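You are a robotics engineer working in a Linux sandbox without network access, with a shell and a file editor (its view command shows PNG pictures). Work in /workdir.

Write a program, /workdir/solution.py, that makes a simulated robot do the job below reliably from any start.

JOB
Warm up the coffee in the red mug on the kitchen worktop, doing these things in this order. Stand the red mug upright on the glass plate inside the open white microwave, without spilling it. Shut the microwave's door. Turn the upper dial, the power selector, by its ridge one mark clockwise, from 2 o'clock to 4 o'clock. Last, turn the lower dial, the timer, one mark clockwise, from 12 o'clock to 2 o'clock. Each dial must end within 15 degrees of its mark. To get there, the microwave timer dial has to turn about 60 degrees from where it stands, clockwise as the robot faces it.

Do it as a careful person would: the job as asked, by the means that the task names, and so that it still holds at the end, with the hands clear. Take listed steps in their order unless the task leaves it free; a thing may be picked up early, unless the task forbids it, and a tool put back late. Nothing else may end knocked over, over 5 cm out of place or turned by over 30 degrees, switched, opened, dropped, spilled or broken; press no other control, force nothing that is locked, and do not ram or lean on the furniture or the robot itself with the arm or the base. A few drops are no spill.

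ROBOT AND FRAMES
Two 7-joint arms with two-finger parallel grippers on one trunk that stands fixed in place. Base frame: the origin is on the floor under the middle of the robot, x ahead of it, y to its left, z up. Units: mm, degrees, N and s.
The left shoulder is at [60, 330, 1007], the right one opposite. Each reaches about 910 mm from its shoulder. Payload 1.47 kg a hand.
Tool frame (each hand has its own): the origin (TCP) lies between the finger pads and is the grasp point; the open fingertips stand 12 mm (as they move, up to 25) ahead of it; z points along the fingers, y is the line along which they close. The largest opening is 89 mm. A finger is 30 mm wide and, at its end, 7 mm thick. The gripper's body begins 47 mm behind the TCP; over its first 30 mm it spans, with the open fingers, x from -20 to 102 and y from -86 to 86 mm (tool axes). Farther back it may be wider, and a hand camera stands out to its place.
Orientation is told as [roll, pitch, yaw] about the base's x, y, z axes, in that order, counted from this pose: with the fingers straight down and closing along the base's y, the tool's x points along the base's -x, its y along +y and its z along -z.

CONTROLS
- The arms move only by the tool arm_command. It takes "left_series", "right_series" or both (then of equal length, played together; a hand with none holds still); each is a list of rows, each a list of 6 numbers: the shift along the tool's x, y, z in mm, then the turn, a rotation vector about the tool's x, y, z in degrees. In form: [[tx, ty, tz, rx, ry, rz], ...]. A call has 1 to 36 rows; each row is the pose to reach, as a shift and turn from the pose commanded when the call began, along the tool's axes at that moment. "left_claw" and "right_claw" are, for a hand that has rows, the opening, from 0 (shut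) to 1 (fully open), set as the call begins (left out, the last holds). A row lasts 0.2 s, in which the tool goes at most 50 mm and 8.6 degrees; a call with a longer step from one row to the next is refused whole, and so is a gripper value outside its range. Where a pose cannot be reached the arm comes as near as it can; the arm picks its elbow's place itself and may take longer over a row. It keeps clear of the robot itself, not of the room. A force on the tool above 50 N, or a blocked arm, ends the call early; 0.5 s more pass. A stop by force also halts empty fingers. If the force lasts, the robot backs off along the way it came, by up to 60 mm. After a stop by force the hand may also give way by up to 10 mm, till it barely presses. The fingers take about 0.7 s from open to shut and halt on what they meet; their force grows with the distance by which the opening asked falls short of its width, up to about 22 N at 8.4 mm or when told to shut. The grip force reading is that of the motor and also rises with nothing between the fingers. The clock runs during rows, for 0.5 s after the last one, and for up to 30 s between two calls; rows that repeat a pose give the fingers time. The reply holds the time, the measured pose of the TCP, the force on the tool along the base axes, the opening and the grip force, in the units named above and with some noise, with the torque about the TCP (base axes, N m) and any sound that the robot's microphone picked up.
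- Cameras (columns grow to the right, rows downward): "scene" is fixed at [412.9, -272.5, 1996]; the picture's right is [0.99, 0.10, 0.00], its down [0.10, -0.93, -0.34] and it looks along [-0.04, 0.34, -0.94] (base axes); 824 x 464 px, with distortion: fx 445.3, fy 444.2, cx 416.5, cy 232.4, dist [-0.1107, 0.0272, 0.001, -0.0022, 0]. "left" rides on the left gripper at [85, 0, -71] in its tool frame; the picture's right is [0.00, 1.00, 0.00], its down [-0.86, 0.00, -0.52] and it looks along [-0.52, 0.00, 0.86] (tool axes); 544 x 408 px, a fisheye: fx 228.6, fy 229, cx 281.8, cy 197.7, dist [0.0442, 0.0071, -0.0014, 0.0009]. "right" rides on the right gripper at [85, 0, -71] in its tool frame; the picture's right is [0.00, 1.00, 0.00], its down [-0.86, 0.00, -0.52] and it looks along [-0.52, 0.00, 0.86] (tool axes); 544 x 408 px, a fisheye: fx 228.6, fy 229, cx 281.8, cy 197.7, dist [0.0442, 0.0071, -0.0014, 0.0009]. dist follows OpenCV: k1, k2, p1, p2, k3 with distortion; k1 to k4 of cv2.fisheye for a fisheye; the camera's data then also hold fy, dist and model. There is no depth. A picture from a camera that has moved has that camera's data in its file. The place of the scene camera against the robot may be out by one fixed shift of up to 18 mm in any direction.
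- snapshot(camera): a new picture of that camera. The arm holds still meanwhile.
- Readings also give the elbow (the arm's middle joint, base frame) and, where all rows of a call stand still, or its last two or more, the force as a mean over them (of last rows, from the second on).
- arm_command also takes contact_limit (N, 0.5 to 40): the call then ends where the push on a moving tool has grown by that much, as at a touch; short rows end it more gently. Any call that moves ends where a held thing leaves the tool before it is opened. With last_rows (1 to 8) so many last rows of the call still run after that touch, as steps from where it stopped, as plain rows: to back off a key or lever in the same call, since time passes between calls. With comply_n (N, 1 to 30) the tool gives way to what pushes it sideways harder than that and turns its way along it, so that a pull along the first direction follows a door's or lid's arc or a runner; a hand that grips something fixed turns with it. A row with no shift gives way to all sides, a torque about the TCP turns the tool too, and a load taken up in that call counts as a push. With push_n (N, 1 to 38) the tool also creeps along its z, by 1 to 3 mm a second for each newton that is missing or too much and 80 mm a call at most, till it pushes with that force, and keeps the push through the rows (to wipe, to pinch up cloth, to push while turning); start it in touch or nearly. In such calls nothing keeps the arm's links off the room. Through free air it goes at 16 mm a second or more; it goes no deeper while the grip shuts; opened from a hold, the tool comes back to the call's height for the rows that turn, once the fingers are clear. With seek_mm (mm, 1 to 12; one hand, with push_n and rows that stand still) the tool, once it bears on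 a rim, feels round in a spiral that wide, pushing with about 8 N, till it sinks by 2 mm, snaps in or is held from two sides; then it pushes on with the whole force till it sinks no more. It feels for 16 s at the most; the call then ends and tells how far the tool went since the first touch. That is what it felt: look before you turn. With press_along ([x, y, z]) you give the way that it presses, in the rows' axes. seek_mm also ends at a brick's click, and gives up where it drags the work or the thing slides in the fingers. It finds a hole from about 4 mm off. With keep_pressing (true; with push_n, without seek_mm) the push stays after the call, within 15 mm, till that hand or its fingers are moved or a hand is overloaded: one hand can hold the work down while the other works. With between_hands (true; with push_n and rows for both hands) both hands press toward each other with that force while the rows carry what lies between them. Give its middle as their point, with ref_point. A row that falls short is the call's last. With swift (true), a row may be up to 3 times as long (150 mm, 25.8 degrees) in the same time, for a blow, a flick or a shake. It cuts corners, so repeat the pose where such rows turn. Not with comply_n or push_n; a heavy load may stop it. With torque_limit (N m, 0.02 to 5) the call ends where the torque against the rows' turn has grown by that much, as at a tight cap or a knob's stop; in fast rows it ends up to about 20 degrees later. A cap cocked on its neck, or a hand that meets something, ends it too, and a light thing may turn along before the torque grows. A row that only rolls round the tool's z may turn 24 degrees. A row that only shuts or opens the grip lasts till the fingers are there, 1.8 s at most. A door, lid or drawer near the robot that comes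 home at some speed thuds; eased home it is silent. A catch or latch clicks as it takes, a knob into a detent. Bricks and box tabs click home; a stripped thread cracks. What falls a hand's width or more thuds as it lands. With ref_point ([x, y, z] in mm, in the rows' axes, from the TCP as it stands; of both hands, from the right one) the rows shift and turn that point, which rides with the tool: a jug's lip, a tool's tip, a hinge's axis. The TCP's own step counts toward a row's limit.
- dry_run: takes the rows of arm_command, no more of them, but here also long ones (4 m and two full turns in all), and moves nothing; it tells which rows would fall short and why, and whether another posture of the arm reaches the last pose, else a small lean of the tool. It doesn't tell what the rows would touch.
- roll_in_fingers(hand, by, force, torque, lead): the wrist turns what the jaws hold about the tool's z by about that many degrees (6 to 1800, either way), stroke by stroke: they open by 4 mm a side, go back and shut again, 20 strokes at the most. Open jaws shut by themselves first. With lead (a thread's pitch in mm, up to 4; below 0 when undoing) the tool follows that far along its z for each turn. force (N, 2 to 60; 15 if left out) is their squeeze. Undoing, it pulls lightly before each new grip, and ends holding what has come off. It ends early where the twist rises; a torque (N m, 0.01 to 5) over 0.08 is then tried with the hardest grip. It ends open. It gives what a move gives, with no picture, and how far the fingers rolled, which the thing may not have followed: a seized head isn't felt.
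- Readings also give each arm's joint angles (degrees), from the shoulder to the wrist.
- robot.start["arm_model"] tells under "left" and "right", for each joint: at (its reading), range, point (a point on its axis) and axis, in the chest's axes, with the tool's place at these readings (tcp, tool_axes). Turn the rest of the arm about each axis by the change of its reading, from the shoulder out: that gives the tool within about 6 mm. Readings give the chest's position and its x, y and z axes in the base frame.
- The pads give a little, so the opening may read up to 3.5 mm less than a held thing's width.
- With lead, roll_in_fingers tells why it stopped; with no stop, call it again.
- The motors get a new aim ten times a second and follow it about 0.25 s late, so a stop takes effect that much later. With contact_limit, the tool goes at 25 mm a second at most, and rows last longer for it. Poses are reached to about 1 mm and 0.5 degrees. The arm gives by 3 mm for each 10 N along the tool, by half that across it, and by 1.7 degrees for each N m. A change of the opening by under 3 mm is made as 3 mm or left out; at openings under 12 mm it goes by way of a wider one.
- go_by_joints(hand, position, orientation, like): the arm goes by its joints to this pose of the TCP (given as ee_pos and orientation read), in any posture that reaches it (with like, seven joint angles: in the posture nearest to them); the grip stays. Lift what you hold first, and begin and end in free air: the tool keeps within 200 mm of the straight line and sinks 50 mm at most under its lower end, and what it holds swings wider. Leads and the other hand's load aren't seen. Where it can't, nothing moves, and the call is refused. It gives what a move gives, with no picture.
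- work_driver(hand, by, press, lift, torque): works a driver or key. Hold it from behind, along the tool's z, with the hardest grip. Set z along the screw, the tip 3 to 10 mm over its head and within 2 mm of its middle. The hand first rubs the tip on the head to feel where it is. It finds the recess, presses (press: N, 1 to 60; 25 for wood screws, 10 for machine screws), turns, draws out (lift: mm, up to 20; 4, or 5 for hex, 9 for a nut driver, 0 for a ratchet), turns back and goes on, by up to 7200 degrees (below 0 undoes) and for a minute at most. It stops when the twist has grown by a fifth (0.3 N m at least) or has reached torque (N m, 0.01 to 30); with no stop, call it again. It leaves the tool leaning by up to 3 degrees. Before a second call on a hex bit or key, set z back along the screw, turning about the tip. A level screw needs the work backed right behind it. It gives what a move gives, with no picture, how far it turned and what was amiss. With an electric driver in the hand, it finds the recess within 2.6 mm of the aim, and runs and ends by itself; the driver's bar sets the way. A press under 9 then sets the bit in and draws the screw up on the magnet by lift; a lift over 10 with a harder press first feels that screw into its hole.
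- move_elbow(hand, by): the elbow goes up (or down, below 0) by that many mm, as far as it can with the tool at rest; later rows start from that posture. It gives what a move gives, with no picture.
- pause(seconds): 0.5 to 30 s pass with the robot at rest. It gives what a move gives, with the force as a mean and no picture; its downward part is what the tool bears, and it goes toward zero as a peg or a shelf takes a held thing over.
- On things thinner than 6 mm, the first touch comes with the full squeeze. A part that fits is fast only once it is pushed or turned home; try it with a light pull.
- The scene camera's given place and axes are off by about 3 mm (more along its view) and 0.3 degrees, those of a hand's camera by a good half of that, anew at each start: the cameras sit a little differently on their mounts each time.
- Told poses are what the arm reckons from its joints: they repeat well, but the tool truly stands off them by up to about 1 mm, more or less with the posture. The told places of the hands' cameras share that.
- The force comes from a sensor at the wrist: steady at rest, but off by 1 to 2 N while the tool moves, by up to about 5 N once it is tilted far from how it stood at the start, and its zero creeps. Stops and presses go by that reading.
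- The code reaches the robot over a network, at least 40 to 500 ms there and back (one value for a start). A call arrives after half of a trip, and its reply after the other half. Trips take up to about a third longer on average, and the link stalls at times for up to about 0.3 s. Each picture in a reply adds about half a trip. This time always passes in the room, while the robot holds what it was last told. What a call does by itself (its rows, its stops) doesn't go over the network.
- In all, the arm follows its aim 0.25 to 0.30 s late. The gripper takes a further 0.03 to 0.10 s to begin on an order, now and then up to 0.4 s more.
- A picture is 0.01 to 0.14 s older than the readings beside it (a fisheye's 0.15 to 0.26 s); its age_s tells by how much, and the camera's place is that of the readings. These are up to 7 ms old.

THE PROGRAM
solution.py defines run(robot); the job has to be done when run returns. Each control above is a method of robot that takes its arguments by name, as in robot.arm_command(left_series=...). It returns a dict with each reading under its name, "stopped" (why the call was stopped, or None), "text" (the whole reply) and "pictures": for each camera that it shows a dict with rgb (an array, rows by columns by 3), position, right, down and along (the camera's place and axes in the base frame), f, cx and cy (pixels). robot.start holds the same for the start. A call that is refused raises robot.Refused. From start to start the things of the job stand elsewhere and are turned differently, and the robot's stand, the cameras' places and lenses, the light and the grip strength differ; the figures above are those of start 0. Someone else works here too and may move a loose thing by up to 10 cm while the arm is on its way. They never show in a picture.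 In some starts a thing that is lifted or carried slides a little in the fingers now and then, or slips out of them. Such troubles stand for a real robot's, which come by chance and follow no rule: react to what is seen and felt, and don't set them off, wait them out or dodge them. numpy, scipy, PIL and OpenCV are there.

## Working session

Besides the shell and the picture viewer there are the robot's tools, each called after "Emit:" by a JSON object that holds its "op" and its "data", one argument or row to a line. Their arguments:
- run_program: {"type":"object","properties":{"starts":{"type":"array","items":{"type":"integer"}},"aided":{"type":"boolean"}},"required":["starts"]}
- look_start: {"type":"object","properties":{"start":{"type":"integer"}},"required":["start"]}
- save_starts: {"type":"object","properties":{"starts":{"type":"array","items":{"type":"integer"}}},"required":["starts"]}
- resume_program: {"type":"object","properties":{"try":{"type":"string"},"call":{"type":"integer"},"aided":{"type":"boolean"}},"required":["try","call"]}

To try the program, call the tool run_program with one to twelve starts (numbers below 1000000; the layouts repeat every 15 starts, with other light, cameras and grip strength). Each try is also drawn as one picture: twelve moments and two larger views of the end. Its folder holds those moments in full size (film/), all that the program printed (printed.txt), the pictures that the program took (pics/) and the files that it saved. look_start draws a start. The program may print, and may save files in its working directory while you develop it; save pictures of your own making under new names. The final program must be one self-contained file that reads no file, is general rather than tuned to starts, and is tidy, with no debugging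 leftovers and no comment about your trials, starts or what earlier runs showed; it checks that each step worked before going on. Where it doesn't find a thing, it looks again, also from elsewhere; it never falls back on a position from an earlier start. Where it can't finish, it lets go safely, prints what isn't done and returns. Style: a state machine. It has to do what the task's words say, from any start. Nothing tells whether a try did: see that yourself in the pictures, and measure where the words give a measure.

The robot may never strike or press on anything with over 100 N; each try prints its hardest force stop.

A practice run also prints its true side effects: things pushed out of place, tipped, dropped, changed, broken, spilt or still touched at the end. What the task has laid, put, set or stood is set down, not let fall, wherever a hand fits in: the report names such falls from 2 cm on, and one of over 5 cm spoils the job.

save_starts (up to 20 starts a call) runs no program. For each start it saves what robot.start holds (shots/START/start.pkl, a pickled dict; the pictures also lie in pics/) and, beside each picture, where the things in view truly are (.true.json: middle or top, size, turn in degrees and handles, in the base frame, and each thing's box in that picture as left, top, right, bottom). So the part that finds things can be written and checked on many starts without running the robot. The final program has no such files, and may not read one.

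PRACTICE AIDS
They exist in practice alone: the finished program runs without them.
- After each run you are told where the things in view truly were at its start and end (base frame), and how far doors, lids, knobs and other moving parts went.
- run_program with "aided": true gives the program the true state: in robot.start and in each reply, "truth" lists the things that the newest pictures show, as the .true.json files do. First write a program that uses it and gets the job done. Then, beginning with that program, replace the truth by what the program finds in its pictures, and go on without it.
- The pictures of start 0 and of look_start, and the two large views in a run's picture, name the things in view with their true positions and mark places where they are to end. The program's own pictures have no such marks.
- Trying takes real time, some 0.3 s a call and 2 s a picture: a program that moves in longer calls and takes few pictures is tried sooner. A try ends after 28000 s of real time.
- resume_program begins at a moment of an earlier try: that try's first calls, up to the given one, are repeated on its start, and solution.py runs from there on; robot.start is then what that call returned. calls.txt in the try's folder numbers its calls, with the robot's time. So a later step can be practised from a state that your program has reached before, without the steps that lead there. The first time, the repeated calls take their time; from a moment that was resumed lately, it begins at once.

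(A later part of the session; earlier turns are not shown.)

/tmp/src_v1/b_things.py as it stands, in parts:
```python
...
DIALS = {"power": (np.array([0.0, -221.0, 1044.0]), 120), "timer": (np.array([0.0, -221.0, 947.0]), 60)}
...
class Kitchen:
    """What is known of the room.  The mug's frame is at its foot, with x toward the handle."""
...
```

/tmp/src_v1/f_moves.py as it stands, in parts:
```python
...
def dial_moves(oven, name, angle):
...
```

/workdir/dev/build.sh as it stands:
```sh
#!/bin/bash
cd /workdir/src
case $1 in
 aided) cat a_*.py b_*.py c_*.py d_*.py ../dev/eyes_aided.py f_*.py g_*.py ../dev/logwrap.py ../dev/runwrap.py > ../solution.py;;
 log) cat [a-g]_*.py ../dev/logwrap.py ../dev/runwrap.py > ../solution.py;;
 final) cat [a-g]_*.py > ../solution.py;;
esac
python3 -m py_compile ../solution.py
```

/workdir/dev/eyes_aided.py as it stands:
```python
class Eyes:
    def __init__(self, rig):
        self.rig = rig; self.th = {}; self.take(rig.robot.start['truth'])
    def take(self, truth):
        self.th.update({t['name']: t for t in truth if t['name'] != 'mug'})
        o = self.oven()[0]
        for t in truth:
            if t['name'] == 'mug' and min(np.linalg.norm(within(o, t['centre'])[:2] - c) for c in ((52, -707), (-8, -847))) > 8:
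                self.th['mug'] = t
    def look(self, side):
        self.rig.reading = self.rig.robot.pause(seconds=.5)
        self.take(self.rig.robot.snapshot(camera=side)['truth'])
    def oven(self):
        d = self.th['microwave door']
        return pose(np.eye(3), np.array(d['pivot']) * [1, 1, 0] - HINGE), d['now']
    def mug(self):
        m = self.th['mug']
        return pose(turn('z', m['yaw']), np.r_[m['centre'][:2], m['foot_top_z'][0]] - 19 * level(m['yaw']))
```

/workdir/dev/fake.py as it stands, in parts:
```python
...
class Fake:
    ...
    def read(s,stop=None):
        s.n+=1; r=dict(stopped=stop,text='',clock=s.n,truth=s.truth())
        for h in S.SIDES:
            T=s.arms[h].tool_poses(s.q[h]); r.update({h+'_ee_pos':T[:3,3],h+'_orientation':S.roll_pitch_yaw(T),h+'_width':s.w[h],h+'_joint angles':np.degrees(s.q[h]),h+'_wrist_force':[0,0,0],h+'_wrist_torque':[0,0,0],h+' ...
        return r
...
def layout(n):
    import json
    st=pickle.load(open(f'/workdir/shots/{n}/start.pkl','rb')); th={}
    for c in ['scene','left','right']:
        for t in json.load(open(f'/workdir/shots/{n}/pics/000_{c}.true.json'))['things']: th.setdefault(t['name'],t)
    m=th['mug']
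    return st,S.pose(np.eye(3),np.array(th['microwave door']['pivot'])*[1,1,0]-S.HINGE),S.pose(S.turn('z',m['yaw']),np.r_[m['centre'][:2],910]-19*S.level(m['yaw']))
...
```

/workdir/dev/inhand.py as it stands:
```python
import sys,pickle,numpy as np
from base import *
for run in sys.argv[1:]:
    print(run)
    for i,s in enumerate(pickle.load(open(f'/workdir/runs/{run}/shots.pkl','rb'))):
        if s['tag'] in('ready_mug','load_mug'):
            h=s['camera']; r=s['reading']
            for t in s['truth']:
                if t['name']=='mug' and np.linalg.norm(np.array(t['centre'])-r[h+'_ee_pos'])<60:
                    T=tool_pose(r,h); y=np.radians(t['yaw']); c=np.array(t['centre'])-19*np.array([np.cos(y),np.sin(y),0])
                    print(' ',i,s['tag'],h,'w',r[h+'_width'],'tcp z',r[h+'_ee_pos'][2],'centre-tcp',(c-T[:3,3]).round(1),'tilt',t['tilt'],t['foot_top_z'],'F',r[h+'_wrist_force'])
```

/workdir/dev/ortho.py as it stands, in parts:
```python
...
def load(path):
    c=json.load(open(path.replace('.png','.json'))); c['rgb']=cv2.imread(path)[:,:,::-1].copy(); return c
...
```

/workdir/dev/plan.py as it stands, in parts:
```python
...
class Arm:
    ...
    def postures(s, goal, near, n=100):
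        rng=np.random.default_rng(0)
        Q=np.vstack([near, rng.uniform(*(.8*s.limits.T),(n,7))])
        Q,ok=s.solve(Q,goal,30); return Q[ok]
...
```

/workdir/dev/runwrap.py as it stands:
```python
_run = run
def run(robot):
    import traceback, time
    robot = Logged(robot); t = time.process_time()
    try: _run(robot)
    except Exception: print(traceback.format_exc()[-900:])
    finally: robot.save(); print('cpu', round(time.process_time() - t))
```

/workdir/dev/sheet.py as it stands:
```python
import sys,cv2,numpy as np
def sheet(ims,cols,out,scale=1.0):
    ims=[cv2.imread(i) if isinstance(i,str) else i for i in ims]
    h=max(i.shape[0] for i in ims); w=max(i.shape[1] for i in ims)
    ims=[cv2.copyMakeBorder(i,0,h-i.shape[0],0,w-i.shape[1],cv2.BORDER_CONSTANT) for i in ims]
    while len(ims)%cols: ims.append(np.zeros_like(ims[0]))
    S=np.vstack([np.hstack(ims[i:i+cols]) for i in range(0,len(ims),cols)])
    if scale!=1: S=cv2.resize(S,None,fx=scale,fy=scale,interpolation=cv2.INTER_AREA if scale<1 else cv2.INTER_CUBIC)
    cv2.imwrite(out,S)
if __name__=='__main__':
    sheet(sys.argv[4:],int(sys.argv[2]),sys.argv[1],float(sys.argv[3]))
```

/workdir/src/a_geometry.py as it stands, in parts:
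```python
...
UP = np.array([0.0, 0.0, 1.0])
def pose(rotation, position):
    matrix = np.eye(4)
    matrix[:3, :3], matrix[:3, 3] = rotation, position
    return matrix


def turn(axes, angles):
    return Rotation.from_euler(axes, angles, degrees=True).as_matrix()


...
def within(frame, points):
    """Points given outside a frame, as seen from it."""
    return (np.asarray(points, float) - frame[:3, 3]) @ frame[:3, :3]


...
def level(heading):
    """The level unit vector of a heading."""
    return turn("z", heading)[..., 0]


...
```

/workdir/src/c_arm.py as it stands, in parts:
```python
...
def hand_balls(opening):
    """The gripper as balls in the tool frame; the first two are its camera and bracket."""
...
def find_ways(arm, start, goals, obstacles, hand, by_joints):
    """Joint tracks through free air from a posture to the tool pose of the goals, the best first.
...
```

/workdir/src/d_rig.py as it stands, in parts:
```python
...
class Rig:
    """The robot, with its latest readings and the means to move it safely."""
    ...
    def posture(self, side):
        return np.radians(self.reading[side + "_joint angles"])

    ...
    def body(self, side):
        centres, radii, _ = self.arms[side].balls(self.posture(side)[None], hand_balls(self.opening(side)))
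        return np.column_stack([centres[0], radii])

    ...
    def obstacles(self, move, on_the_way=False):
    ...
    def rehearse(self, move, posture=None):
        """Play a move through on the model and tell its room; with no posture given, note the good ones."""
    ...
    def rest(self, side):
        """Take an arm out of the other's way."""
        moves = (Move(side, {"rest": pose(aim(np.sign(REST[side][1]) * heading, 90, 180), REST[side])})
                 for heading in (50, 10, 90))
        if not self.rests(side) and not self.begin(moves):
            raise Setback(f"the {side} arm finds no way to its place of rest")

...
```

```bash
cd /workdir/dev; python3 inhand.py 007_start12 007_start10; tail -12 ../runs/007_start12/log.txt | sed -e 's/ q=\[[^]]*\]//g' -e "s/_series//" | cut -c1-200; echo; tail -32 ../runs/007_start9/log.txt | sed -e 's/ F=\[[^]]*\] M=\[[^]]*\]//g' -e "s/_series//" | cut -c1-220
```

```text
007_start12
  7 load_mug left w 88.7 tcp z 951.6 centre-tcp [0.2 0.2 5.4] tilt 0 [910.0, 1005.0] F [-0.1, -0.1, -0.1]
  8 load_mug left w 76.8 tcp z 964.4 centre-tcp [ 0.9 -0.   5.6] tilt 1 [922.0, 1019.0] F [0.0, -0.2, -3.7]
  9 load_mug left w 76.8 tcp z 954.9 centre-tcp [-1.7 -0.1 -8.9] tilt 1 [897.0, 995.0] F [-0.3, -0.1, -3.5]
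007_start10
  7 load_mug left w 88.8 tcp z 951.0 centre-tcp [ 0.5 -0.1  6. ] tilt 0 [910.0, 1005.0] F [-2.6, 0.1, -2.7]
  8 load_mug left w 78.0 tcp z 963.7 centre-tcp [ 0.1 -0.4  6.3] tilt 0 [922.0, 1018.0] F [-2.4, 0.0, -6.6]
  9 load_mug left w 78.0 tcp z 955.4 centre-tcp [-0.1 -0.4  6.6] tilt 0 [914.0, 1010.0] F [-3.6, 0.2, -6.2]
  10 load_mug left w 78.0 tcp z 956.6 centre-tcp [-0.6 -0.9  1.4] tilt 2 [909.0, 1007.0] F [-3.6, 0.7, -5.7]
  11 load_mug left w 88.8 tcp z 948.7 centre-tcp [-1.3 -0.   0.3] tilt 0 [902.0, 997.0] F [-4.3, 0.7, -1.6]
26 load_mug t=72.3 arm_c left {'left': 6, 'contact_limit': 4} p=[671.8, -269.0, 951.6] F=[-0.1, 0.1, -0.2] M=[0.0, -0.06, 0.01] w=88.7
27 load_mug t=73.4 pause None {'seconds': 0.5} p=[671.5, -269.2, 951.6] F=[-0.1, -0.1, -0.1] M=[0.02, -0.05, 0.03] w=88.7 p=[250.3, -559.3, 1271.5] F=[0.5, -0.1, 0.0] M=[0.01, 0.07, 0.0] w=88.7
28 load_mug snapshot left #7
29 load_mug t=75.6 arm_c left {'left': 5, 'left_claw': 0.0} p=[671.7, -269.1, 951.6] F=[-1.0, -0.9, 0.3] M=[0.0, 0.07, 0.02] w=76.8
30 load_mug t=77.4 arm_c left {'left': 2} p=[671.8, -269.0, 964.6] F=[-0.3, -0.2, -3.7] M=[0.06, -0.05, 0.06] w=76.8
31 load_mug t=78.5 pause None {'seconds': 0.5} p=[671.8, -269.0, 964.4] F=[0.0, -0.2, -3.7] M=[0.06, -0.04, 0.02] w=76.8 p=[250.4, -559.3, 1271.4] F=[0.4, 0.1, 0.1] M=[-0.01, 0.06, 0.0] w=88.7
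32 load_mug snapshot left #8
33 load_mug t=83.7 arm_c left {'left': 21} p=[628.2, -11.1, 964.1] F=[-0.3, -0.1, -3.7] M=[0.07, -0.04, 0.05] w=76.3
34 load_mug t=88.5 arm_c left {'left': 21} p=[684.1, 239.9, 954.7] F=[-0.2, -0.1, -3.6] M=[0.06, 0.01, 0.04] w=76.8
35 load_mug t=89.6 pause None {'seconds': 0.5} p=[683.9, 240.0, 954.9] F=[-0.3, -0.1, -3.5] M=[0.07, 0.03, 0.05] w=76.8 p=[250.4, -559.3, 1271.5] F=[0.4, 0.0, 0.2] M=[-0.01, 0.06, -0.01] w=88.7
36 load_mug snapshot left #9
37 load_mug t=94.8 arm_c left {'left': 15, 'contact_limit': 6} p=[782.4, 234.7, 959.7] F=[0.0, 0.1, -3.6] M=[0.07, 0.0, 0.02] w=76.8 STOP stopped in row 8 (left hand): the force on the tool changed by

123 set_timer t=297.9 go_by right {'like': [120.0, 21.0, -86.0, 143.0, 41.0, -80.0, 86.0]} p=[490.5, -140.4, 1249.6] w=20.0 q=[119, 19, -84, 142, 41, -81, 85]
124 set_timer t=299.4 go_by right {'like': [126.0, 26.0, -76.0, 162.0, 19.0, -79.0, 56.0]} p=[394.1, -2.9, 1078.9] w=20.0 q=[129, 31, -80, 162, 18, -77, 61]
125 set_timer t=300.7 go_by right {'like': [116.0, 43.0, -64.0, 173.0, 20.0, -79.0, 48.0]} p=[385.9, -76.8, 952.9] w=20.0 q=[117, 45, -66, 173, 19, -79, 51]
126 set_timer t=302.6 go_by right {'like': [97.0, 61.0, -55.0, 176.0, 39.0, -80.0, 58.0]} p=[432.9, -244.5, 947.5] w=20.0 q=[120, 95, -64, 180, 23, -60, 96]
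127 set_timer t=304.4 go_by right {'like': [110.0, 59.0, -81.0, 147.0, 57.0, -71.0, 118.0]} p=[481.0, -148.1, 1193.7] w=20.0 q=[109, 56, -80, 146, 56, -73, 117]
128 set_timer t=305.8 go_by right {'like': [111.0, 32.0, -89.0, 133.0, 63.0, -78.0, 115.0]} p=[482.2, -247.9, 1308.3] w=20.0 q=[111, 31, -89, 133, 62, -78, 115]
129 set_timer t=307.2 go_by right {'like': [120.0, 21.0, -86.0, 143.0, 41.0, -80.0, 87.0]} p=[490.0, -139.9, 1250.0] w=20.0 q=[121, 25, -88, 143, 42, -78, 89]
130 set_timer t=308.9 go_by right {'like': [126.0, 26.0, -76.0, 162.0, 19.0, -79.0, 56.0]} p=[393.8, -2.0, 1078.8] w=20.0 q=[124, 23, -73, 161, 20, -80, 53]
131 set_timer t=310.2 go_by right {'like': [116.0, 43.0, -64.0, 173.0, 20.0, -79.0, 48.0]} p=[385.4, -76.7, 953.5] w=20.0 q=[114, 40, -62, 173, 20, -80, 45]
132 set_timer t=312.3 go_by right {'like': [97.0, 61.0, -55.0, 176.0, 39.0, -80.0, 58.0]} p=[432.8, -244.5, 947.6] w=20.0 q=[120, 95, -64, 180, 24, -60, 96]
133 set_timer t=314.1 go_by right {'like': [110.0, 59.0, -80.0, 147.0, 57.0, -71.0, 119.0]} p=[479.8, -147.7, 1191.9] w=20.0 q=[109, 56, -80, 146, 57, -73, 117]
134 set_timer t=315.5 go_by right {'like': [111.0, 33.0, -89.0, 133.0, 63.0, -78.0, 116.0]} p=[481.9, -247.2, 1306.9] w=20.0 q=[111, 31, -88, 133, 63, -78, 115]
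135 set_timer t=317.0 go_by right {'like': [120.0, 22.0, -86.0, 143.0, 42.0, -80.0, 87.0]} p=[489.6, -139.5, 1249.0] w=20.0 q=[120, 22, -86, 143, 41, -79, 87]
136 set_timer t=318.5 go_by right {'like': [126.0, 26.0, -76.0, 161.0, 19.0, -79.0, 56.0]} p=[393.4, -1.9, 1078.2] w=20.0 q=[124, 24, -73, 161, 20, -80, 53]
137 set_timer t=319.9 go_by right {'like': [116.0, 43.0, -64.0, 173.0, 20.0, -79.0, 48.0]} p=[386.4, -76.7, 953.1] w=20.0 q=[113, 40, -62, 173, 21, -80, 46]
138 set_timer t=322.2 go_by right {'like': [97.0, 61.0, -55.0, 176.0, 39.0, -80.0, 58.0]} p=[432.3, -243.4, 946.8] w=20.0 q=[121, 94, -63, 180, 24, -60, 95]
139 set_timer t=324.1 go_by right {'like': [110.0, 58.0, -80.0, 147.0, 58.0, -71.0, 118.0]} p=[480.2, -147.1, 1189.3] w=20.0 q=[110, 56, -79, 146, 57, -72, 116]
140 set_timer t=325.6 go_by right {'like': [111.0, 32.0, -89.0, 133.0, 63.0, -77.0, 115.0]} p=[483.1, -246.5, 1304.9] w=20.0 q=[111, 31, -88, 133, 63, -78, 114]
141 set_timer t=327.1 go_by right {'like': [120.0, 21.0, -86.0, 143.0, 42.0, -79.0, 86.0]} p=[490.1, -138.2, 1247.8] w=20.0 q=[120, 19, -84, 143, 41, -80, 85]
142 set_timer t=328.5 go_by right {'like': [126.0, 26.0, -76.0, 161.0, 19.0, -79.0, 56.0]} p=[393.4, -1.4, 1078.2] w=20.0 q=[129, 31, -79, 162, 18, -77, 61]
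143 set_timer t=329.8 go_by right {'like': [116.0, 43.0, -64.0, 173.0, 20.0, -79.0, 48.0]} p=[385.5, -76.4, 952.0] w=20.0 q=[117, 45, -65, 173, 20, -79, 51]
144 set_timer go_by_joints REFUSED it found no way there; nothing moved {'hand': 'right', 'position': [432.6564827673278, -244.00000000000034, 947.0], 'orientation': [171.596973163743, 89.99999999999999, -8.4030268362570
145 set_timer t=332.1 go_by right {'like': [97.0, 61.0, -55.0, 176.0, 39.0, -80.0, 58.0]} p=[432.6, -244.5, 947.1] w=20.0 q=[120, 94, -64, 180, 23, -60, 95]
146 set_timer t=336.1 arm_c right {'right': 5, 'right_claw': 1.0} p=[432.7, -244.1, 946.9] w=88.8 q=[121, 94, -64, 180, 24, -60, 95]
147 set_timer go_by_joints REFUSED it found no way there; nothing moved {'hand': 'right', 'position': [516.3989595517726, 2.6917678693935194, 1099.3760077493969], 'orientation': [-112.09225488495383, 46.01868697065872, 8
148 set_timer go_by_joints REFUSED it found no way there; nothing moved {'hand': 'right', 'position': [515.7971305152168, 3.3018010851975177, 1098.3995146938], 'orientation': [-111.73567441512465, 45.97776429982745, 83.1
149 set_timer go_by_joints REFUSED it found no way there; nothing moved {'hand': 'right', 'position': [515.7971305152168, 3.3018010851975177, 1098.3995146938], 'orientation': [-111.73567441512465, 45.97776429982745, 83.1
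150 set_timer go_by_joints REFUSED it found no way there; nothing moved {'hand': 'right', 'position': [515.7971305152168, 3.3018010851975177, 1098.3995146938], 'orientation': [-111.73567441512465, 45.97776429982745, 83.1
151 set_timer go_by_joints REFUSED it found no way there; nothing moved {'hand': 'right', 'position': [515.7971305152168, 3.3018010851975177, 1098.3995146938], 'orientation': [-111.73567441512465, 45.97776429982745, 83.1
152 set_timer go_by_joints REFUSED it found no way there; nothing moved {'hand': 'right', 'position': [515.7971305152168, 3.3018010851975177, 1098.3995146938], 'orientation': [-111.73567441512465, 45.97776429982745, 83.1
153 set_timer t=340.3 go_by right {'like': [111.0, 46.0, -66.0, 150.0, 24.0, -56.0, 49.0]} p=[488.3, -2.5, 975.1] w=88.8 q=[110, 44, -64, 150, 25, -57, 46]
154 set_timer t=341.6 go_by right {'like': [101.0, 5.0, -65.0, 126.0, 22.0, -51.0, 10.0]} p=[522.9, 25.5, 1071.0] w=89.3 q=[105, 29, -62, 140, 25, -55, 31] STOP stopped (right hand): the force on the tool passed its limi
```

```bash
cd /workdir/dev; export OMP_NUM_THREADS=1 OPENBLAS_NUM_THREADS=1; cat > /tmp/t.py <<'E'
import sys; sys.path.insert(0,'/workdir/dev')
from fake import *
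for n in (9,10,0,3,14,4):
    f=Fake(*layout(n)); k=S.Kitchen(f.oven,0); r=S.Rig(f,k)
    k.door=0
    for h in S.SIDES: r.rest(h)
    for name in S.DIALS:
      for m in S.dial_moves(f.oven,name,S.DIALS[name][1]-60):
        m.room=r.rehearse(m)
        if not m.room: print(n,name,m.side,'none'); continue
        t=time.time(); ways=list(S.find_ways(r.arms[m.side],r.posture(m.side),m.postures,r.obstacles(m,True),S.hand_balls(20),False))
        print(n,name,m.side,round(m.room),len(m.postures),np.degrees(m.postures[:2]).round().astype(int).tolist(),len(ways),[round(r.rehearse(m,w[-1])) for w in ways[:10]],round(time.time()-t))
E
python3 /tmp/t.py
```

```text
9 power right 40 8 [[18, -2, 17, 176, 36, -85, -3], [56, -2, -20, 176, 36, -86, -4]] 4 [32, 39, 38, 39] 3
9 power left -27 31 [[-54, -99, 81, 97, 25, 32, 70], [-54, -101, 80, 97, 28, 32, 69]] 18 [-27, -27, -27, -27, -27, -27, -27, -27, -27, -27] 8
9 power right 54 9 [[11, -51, 12, 173, -146, 34, -19], [17, -51, 5, 173, -145, 37, -25]] 24 [38, 34, 32, 30, 31, 30, 41, 49, 35, 34] 9
9 power left none
9 timer right 34 3 [[95, 59, -54, 175, 39, -82, 56], [97, 61, -55, 176, 39, -80, 58]] 0 [] 2
9 timer left 5 4 [[33, 65, 63, 96, -142, 113, 120], [26, 85, 80, 98, -170, 122, 103]] 9 [5, 5, 5, 4, 5, 5, 2, 5, 3] 4
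9 timer right none
9 timer left none
10 power right 106 9 [[58, 26, 14, 129, 70, -87, -26], [87, 26, -17, 130, 76, -76, -22]] 16 [80, 96, 72, 85, 87, 89, 94, 89, 86, 102] 3
10 power left 153 22 [[158, -85, -82, 152, -170, 130, 91], [103, 28, -35, 134, 78, -69, -18]] 18 [122, 118, 131, 122, 121, 125, 127, 119, 111, 115] 6
10 power right 153 18 [[151, -36, -77, 145, -124, 104, -52], [148, -29, -76, 145, -121, 99, -49]] 24 [131, 128, 128, 130, 134, 129, 129, 133, 133, 123] 5
10 power left 153 24 [[83, -8, -17, 145, -110, 76, -40], [90, -8, -24, 145, -110, 77, -40]] 22 [135, 135, 133, 138, 131, 132, 133, 127, 127, 130] 7
10 timer right 64 5 [[82, 42, -12, 129, 74, -80, -7], [84, 42, -14, 129, 75, -78, -7]] 7 [46, 64, 64, 64, 64, 58, 64] 3
10 timer left 64 16 [[98, 45, -29, 133, 78, -69, -2], [94, 43, -25, 133, 77, -72, -3]] 18 [64, 64, 64, 64, 64, 64, 64, 64, 64, 64] 4
10 timer right none
10 timer left none
0 power right 111 10 [[81, 33, -25, 121, 67, -65, -20], [82, 33, -27, 121, 67, -64, -20]] 18 [104, 111, 52, 90, 53, 99, 108, 111, 102, 111] 4
0 power left 153 23 [[92, 35, -39, 125, 68, -59, -14], [91, 35, -38, 124, 68, -60, -15]] 23 [59, 26, 21, 27, 78, 153, 153, 149, 153, 147] 7
0 power right 153 18 [[-22, 15, 77, 133, -125, 76, -44], [32, 4, 21, 132, -120, 66, -38]] 24 [153, 153, 153, 153, 153, 153, 153, 153, 153, 153] 8
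0 power left 153 22 [[91, 3, -41, 133, -120, 62, -36], [92, 3, -41, 133, -120, 62, -36]] 22 [153, 153, 153, 153, 153, 153, 153, 153, 153, 153] 8
0 timer right 64 9 [[60, 45, -3, 118, 60, -79, -14], [73, 46, -17, 119, 64, -72, -9]] 12 [64, 64, 0, 64, 64, 64, 64, 64, 64, 64] 4
0 timer left 64 22 [[89, 51, -35, 123, 68, -61, 1], [87, 50, -34, 123, 67, -62, 0]] 21 [64, 64, 60, 64, 64, 64, 64, 64, 64, 64] 6
0 timer right none
0 timer left none
3 power right 111 35 [[102, 81, -94, 96, -155, -6, -124], [102, 79, -95, 99, -142, -5, -140]] 18 [0, 0, 0, 111, 0, 0, 0, 107, 111, 0] 7
3 power left 153 47 [[99, 64, -69, 116, 57, -30, 15], [103, 76, -82, 122, 32, -22, 49]] 24 [112, 79, 112, 66, 69, 68, 109, 108, 110, 110] 9
3 power right 153 27 [[105, 83, -91, 123, 3, -18, -99], [105, 84, -92, 123, -1, -18, -95]] 20 [153, 153, 153, 153, 153, 153, 153, 153, 153, 153] 11
3 power left 153 26 [[105, 83, -91, 125, 3, -20, -100], [105, 84, -92, 125, -1, -20, -95]] 22 [153, 153, 153, 153, 153, 153, 153, 153, 153, 153] 13
3 timer right 64 34 [[102, 95, -92, 99, -137, -5, -129], [102, 98, -91, 96, -152, -6, -110]] 15 [64, 64, 64, 64, 64, 0, 0, 64, 0, 0] 6
3 timer left 64 40 [[103, 93, -91, 102, -138, -2, -129], [92, 72, -57, 112, 63, -38, 16]] 19 [64, 64, 64, 64, 64, 64, 64, 64, 64, 64] 7
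3 timer right none
3 timer left none
14 power right 113 37 [[132, -53, -99, 146, 16, -89, -55], [133, -47, -102, 146, 17, -88, -50]] 18 [0, 108, 0, 113, 110, 85, 0, 0, 0, 0] 7
14 power left 153 38 [[-80, -101, 76, 78, 37, 27, 65], [-80, -103, 74, 78, 40, 28, 63]] 18 [153, 153, 153, 153, 153, 153, 153, 153, 153, 153] 7
14 power right 149 19 [[89, 67, -90, 153, 0, -64, -113], [89, 63, -88, 153, 2, -64, -118]] 24 [148, 149, 149, 148, 147, 151, 148, 148, 148, 147] 12
14 power left none
14 timer right 64 21 [[107, 74, -82, 145, -161, 40, -118], [44, 40, -29, 146, 21, -85, 17]] 12 [64, 64, 64, 64, 0, 64, 64, 64, 64, 64] 4
14 timer left 64 25 [[-80, -110, 78, 78, 36, 27, 75], [102, 104, -95, 79, 20, 24, 84]] 18 [64, 64, 64, 64, 64, 64, 64, 64, 64, 64] 7
14 timer right none
14 timer left none
4 power right 111 16 [[107, 86, -95, 91, -167, -16, -108], [28, 49, 41, 96, 47, -87, -50]] 19 [99, 112, 101, 112, 111, 0, 93, 112, 112, 103] 6
4 power left 153 37 [[97, 43, -57, 130, 54, -49, 5], [93, 40, -53, 130, 54, -52, 1]] 20 [149, 32, 153, 153, 153, 153, 153, 153, 153, 153] 10
4 power right 153 19 [[12, 20, 43, 118, -125, 72, -46], [14, 20, 41, 118, -125, 71, -46]] 24 [153, 153, 153, 153, 153, 153, 153, 153, 153, 153] 13
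4 power left 153 22 [[120, 31, -88, 129, -126, 35, -13], [116, 13, -79, 131, -127, 48, -25]] 24 [153, 153, 153, 153, 153, 153, 153, 153, 153, 153] 12
4 timer right 64 18 [[107, 101, -95, 92, -151, -17, -109], [107, 100, -93, 91, -161, -16, -99]] 15 [64, 64, 0, 64, 64, 0, 64, 64, 0, 0] 6
4 timer left 64 33 [[87, 56, -45, 128, 55, -56, 15], [85, 54, -42, 127, 55, -59, 13]] 18 [64, 64, 64, 64, 64, 64, 64, 64, 64, 64] 7
4 timer right none
4 timer left none
```

```bash
cd /workdir && cat > dev/data.py <<'E'
import sys,pickle,glob,numpy as np,cv2,importlib.util,time
from sheet import sheet
import types
def build():
    src=''.join(open(f).read() for f in sorted(glob.glob('/workdir/src/[a-g]_*.py')))
    open('/tmp/S_.py','w').write(src)
    spec=importlib.util.spec_from_file_location('S','/tmp/S_.py'); S=importlib.util.module_from_spec(spec); sys.modules['S']=S; spec.loader.exec_module(S); return S
S=build()
RUNS={0:'005_start0',3:'005_start3',**{n:f'006_start{n}' for n in(1,2,4,5,6,7,8)},**{n:f'007_start{n}' for n in range(9,15)}}
def shots(run): return pickle.load(open(f'/workdir/runs/{RUNS.get(run,run)}/shots.pkl','rb'))
def true_oven(sh):
    for s in sh:
        for t in s['truth'] or []:
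            if t['name']=='microwave door': return S.pose(np.eye(3),np.array(t['pivot'])*[1,1,0]-S.HINGE)
def thing(s,name,oven=None):
    for t in s['truth'] or []:
        if t['name']==name and (name!='mug' or min(np.linalg.norm(S.within(oven,t['centre'])[:2]-c) for c in((52,-707),(-8,-847)))>8): return t
def true_mug(s,oven):
    m=thing(s,'mug',oven)
    if m: return S.pose(S.turn('z',m['yaw']),np.array(m['centre'])-[0,0,47.3]-19*S.level(m['yaw']))
E
cd dev && python3 - <<'E'
from data import *
ims=[]
for n in (1,4,7,12):
    sh=shots(n); ims+=[cv2.resize(sh[[s['camera'] for s in sh[:3]].index('scene')]['picture']['rgb'][:,:,::-1],(544,306))]+[sh[i]['picture']['rgb'][:,:,::-1].copy() for i in (3,4)]
sheet(ims,3,'../pics/a.png',0.9)
E
```

```text
(no output)
```

View /workdir/pics/a.png

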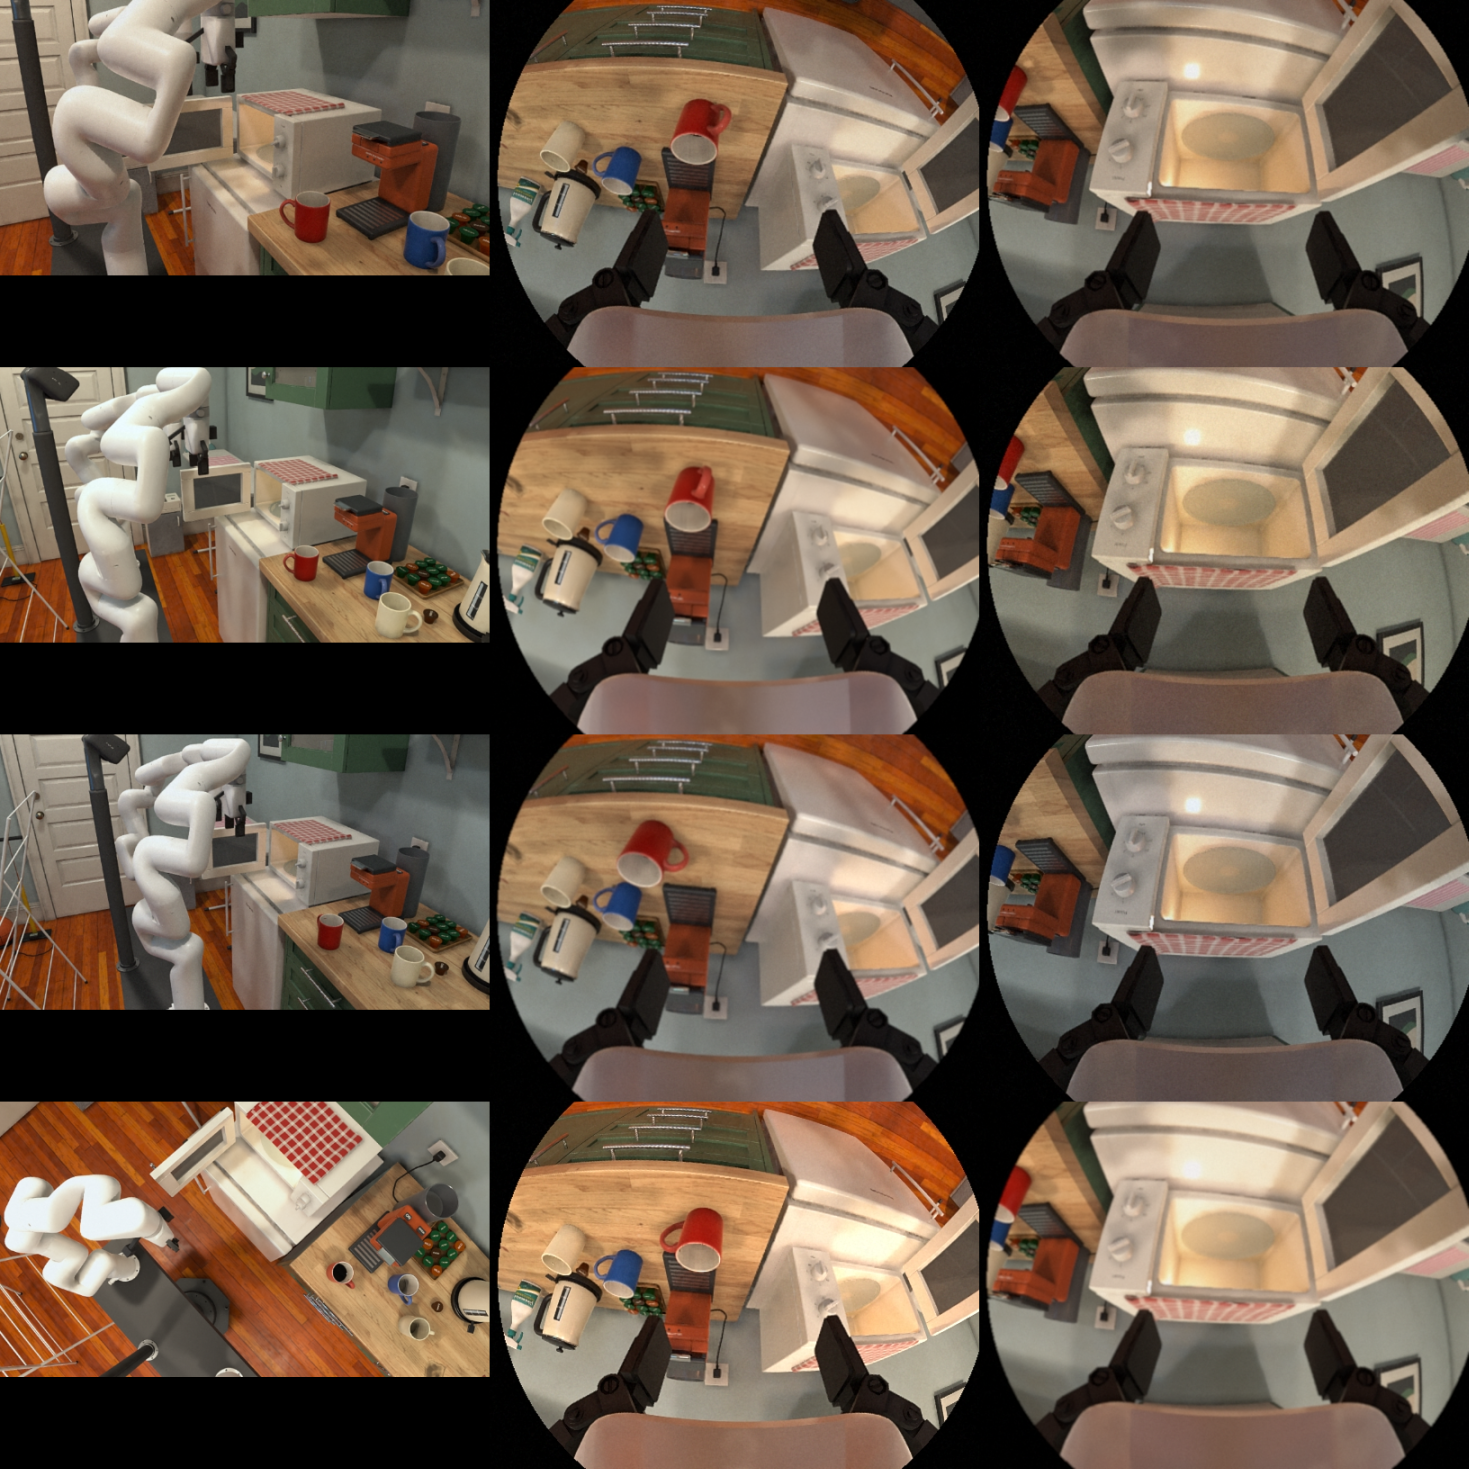

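```bash
cd /workdir && cat > src/e1_view.py <<'E'
# ------------------------------------------------------------------------------ pictures
# An outline is an array of samples, each a point, the edge's direction there, and the
# direction toward the side on which the picture's channel is the higher.

def segment(start, end, inward, spacing=12):
    start, end = np.array([start, end], float)
    length = np.linalg.norm(end - start)
    count = max(3, int(length / spacing))
    points = start + (np.arange(count)[:, None] + 0.5) / count * (end - start)
    return np.stack(np.broadcast_arrays(points, (end - start) / length, inward), 1)


def arc(centre, radius, headings, inward=None):
    """Part of a level circle; the channel is higher inside it unless told otherwise."""
    outward = level(np.reshape(headings, (-1, 1)))
    inward = -outward if inward is None else inward
    return np.stack(np.broadcast_arrays(centre + radius * outward, np.cross(UP, outward), inward), 1)


def placed(frame, outline):
    """An outline given in a frame, as seen from outside it."""
    turned = outline @ frame[:3, :3].T
    turned[:, 0] += frame[:3, 3]
    return turned


class View:
    """One picture, its channels, and where things fall in it."""

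    def __init__(self, picture, robot_balls, correction):
        self.position = np.array(picture["position"]) + correction
        self.axes = np.array([picture[name] for name in ("right", "down", "along")])
        self.focal, self.centre = np.array([[picture["f"], picture["fy"]], [picture["cx"], picture["cy"]]])
        self.dist, self.fisheye = picture["dist"], picture["model"] == "fisheye"
        red, green, blue = cv2.split(cv2.GaussianBlur(picture["rgb"].astype(np.float32), (0, 0), 0.7))
        self.light = np.log((red + green + blue) / 3 + 20)
        self.white = np.log(np.minimum.reduce([red, green, blue]) + 20)
        self.red = (red - green - 1.5 * np.maximum(green - blue, 0)) / (red + green + 20)
        self.free = np.ones(red.shape, np.uint8)
        for *centre, radius in robot_balls:
            ray = centre - self.position
            distance = np.linalg.norm(ray)
            if distance > radius + 20 and ray @ self.axes[2] > radius / 2:
                across = np.linalg.svd(ray[None])[2][1:] * radius / np.sqrt(1 - (radius / distance) ** 2)
                rim = self.project(centre + level(np.arange(0, 360, 15)[:, None])[:, :2] @ across)
                cv2.fillConvexPoly(self.free, rim.clip(-5000, 5000).astype(np.int32), 0)

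    def project(self, points):
        x, y, z = np.moveaxis((points - self.position) @ self.axes.T, -1, 0)
        k = self.dist
        if self.fisheye:
            off_axis = np.hypot(x, y) + 1e-9
            angle = np.arctan2(off_axis, z)
            gain = angle * np.polyval([*k[::-1], 1], np.minimum(angle, 1.3) ** 2) / off_axis
            u, v = x * gain, y * gain
        else:
            x, y = x / np.maximum(z, 1), y / np.maximum(z, 1)
            square = np.minimum(x * x + y * y, 2)
            gain = np.polyval([k[4], k[1], k[0], 1], square)
            u = x * gain + 2 * k[2] * x * y + k[3] * (square + 2 * x * x)
            v = y * gain + 2 * k[3] * x * y + k[2] * (square + 2 * y * y)
        return np.stack([u, v], -1) * self.focal + self.centre

    def shows(self, points):
        """Which points lie in the picture and are not hidden by the robot."""
        rays = points - self.position
        ahead = rays @ self.axes[2] > 0.48 * np.linalg.norm(rays, axis=-1)
        pixels = self.project(points)
        return ahead & (map_coordinates(self.free, [pixels[..., 1], pixels[..., 0]], order=0) > 0)

    def read(self, channel, pixels):
        return map_coordinates(getattr(self, channel), [pixels[..., 1], pixels[..., 0]], order=1, mode="nearest")

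    def edges(self, channel, outline, reach, signed=True):
        """Seek an outline's edges within so many pixels: their pixels, normals and strengths."""
        pixels, ahead, inside = (self.project(outline[:, 0] + step) for step in (0, outline[:, 1], outline[:, 2]))
        normals = (ahead - pixels)[:, ::-1] * (-1, 1)
        normals /= np.linalg.norm(normals, axis=1, keepdims=True) + 1e-9
        normals *= np.where(((inside - pixels) * normals).sum(1, keepdims=True) < 0, -1, 1)
        offsets = np.arange(-reach - 1, reach + 1.01, 0.25)
        profiles = self.read(channel, pixels[:, None] + offsets[:, None] * normals[:, None])
        slopes = 4 * gaussian_filter1d(profiles, 2.5, axis=1, order=1, mode="nearest")
        slopes = slopes if signed else np.abs(slopes)
        peaks = slopes * (slopes >= np.roll(slopes, 1, 1)) * (slopes >= np.roll(slopes, -1, 1))
        peaks[:, [0, -1]] = 0
        best = np.argmax(peaks * np.exp(-0.5 * (offsets / reach) ** 2), 1)
        return pixels + offsets[best, None] * normals, normals, np.maximum(peaks[np.arange(len(best)), best], 0)


E
cd dev && cat >> data.py <<'E'
def rig_at(sh,s):
    st=dict(sh[0]['reading']); 
    class R: start=st
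    r=S.Rig(R,S.Kitchen()); r.reading=s['reading']; return r
def view(sh,s,corr=0):
    r=rig_at(sh,s); return S.View(s['picture'],np.vstack([r.body(h) for h in S.SIDES]),corr)
def draw(s,v,outlines=(),mask=False,zoom=1,pts=()):
    im=s['picture']['rgb'][:,:,::-1].copy()
    if mask: im[v.free==0]=im[v.free==0]//2+np.array([100,0,0],np.uint8)
    if zoom!=1: im=cv2.resize(im,None,fx=zoom,fy=zoom,interpolation=cv2.INTER_CUBIC)
    for o,c in zip(outlines,[(0,255,0),(255,255,0),(255,0,255),(0,255,255)]*5):
        for p in v.project(o[:,0] if o.ndim==3 else o): cv2.circle(im,tuple((((p+.5)*zoom-.5)*16).clip(-1e6,1e6).astype(int)),16,c,-1,cv2.LINE_AA,4)
    return im
E
python3 - <<'E'
from data import *
ims=[]
sh=shots(4)
for i in (0,3,14,-1,-7,8):
    s=sh[i]; v=view(sh,s); ims.append(cv2.resize(draw(s,v,mask=True),(544,408)))
sheet(ims,3,'../pics/a.png',0.8)
for n in (1,4,7,12):
    s=shots(n)[3]; p=s['picture']; row=p['rgb'][int(p['cy'])].max(1); k=np.nonzero(row>25)[0]
    print(p['f'],p['cx'],p['dist'],k[0],k[-1],(p['cx']-k[0])/p['f'])
E
```

```text
Traceback (most recent call last):
  File "<stdin>", line 5, in <module>
  File "/workdir/dev/data.py", line 26, in view
    r=rig_at(sh,s); return S.View(s['picture'],np.vstack([r.body(h) for h in S.SIDES]),corr)
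                           ^^^^^^
AttributeError: module 'S' has no attribute 'View'
```

View /workdir/pics/a.png

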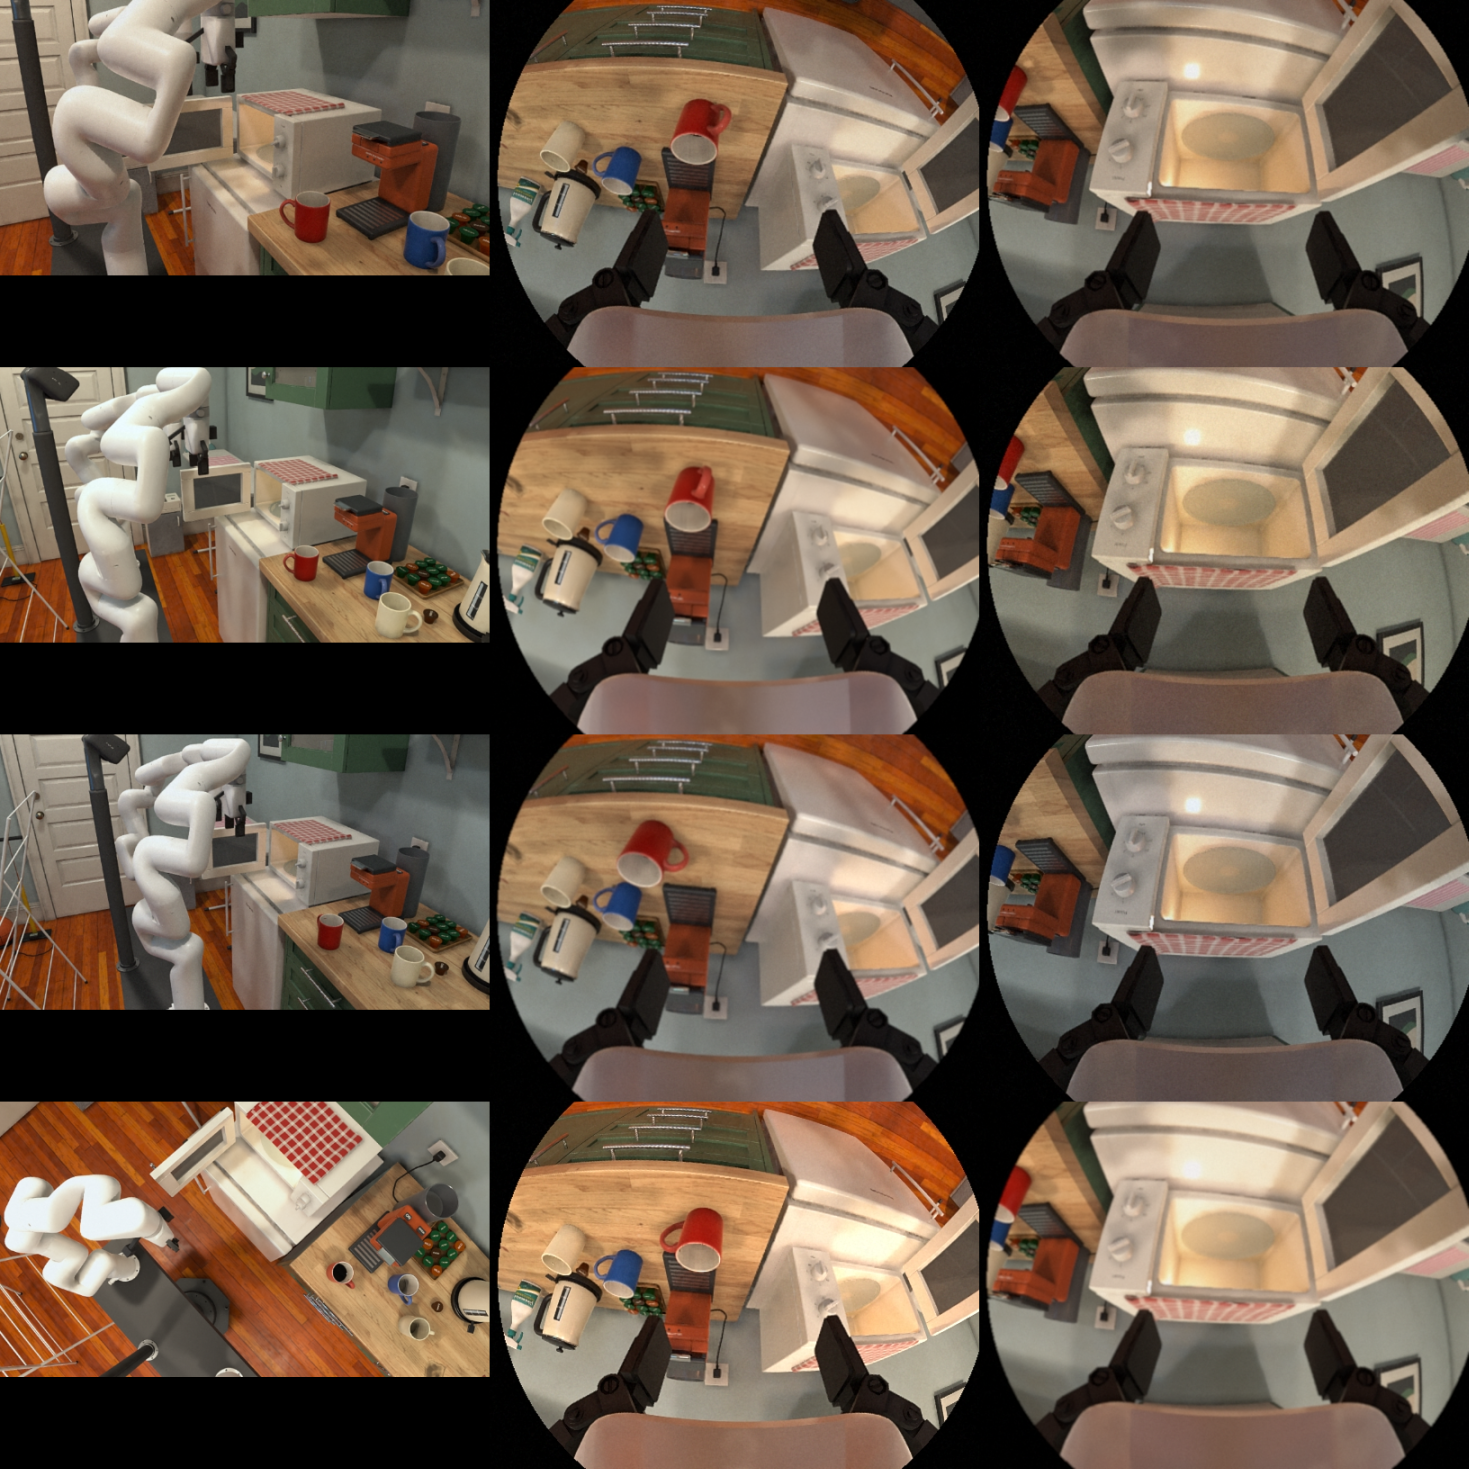

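```bash
cd /workdir/dev && sed -i 's/\[a-g\]_\*\.py/[a-g]*_*.py/g' data.py build.sh && python3 - <<'E'
from data import *
ims=[]
sh=shots(4)
for i in (0,3,14,-1,-7,8):
    s=sh[i]; v=view(sh,s); ims.append(cv2.resize(draw(s,v,mask=True),(544,408)))
sheet(ims,3,'../pics/a.png',0.8)
for n in (1,4,7,12):
    s=shots(n)[3]; p=s['picture']; row=p['rgb'][int(p['cy'])].max(1); k=np.nonzero(row>25)[0]
    print(p['f'],p['cx'],p['dist'],k[0],k[-1],(p['cx']-k[0])/p['f'])
E
```

```text
228.6 281.8 [ 0.0442  0.0071 -0.0014  0.0009] 8 543 1.1977252843394577
228.6 281.8 [ 0.0442  0.0071 -0.0014  0.0009] 8 543 1.1977252843394577
228.6 281.8 [ 0.0442  0.0071 -0.0014  0.0009] 8 543 1.1977252843394577
228.6 281.8 [ 0.0442  0.0071 -0.0014  0.0009] 8 543 1.1977252843394577
```

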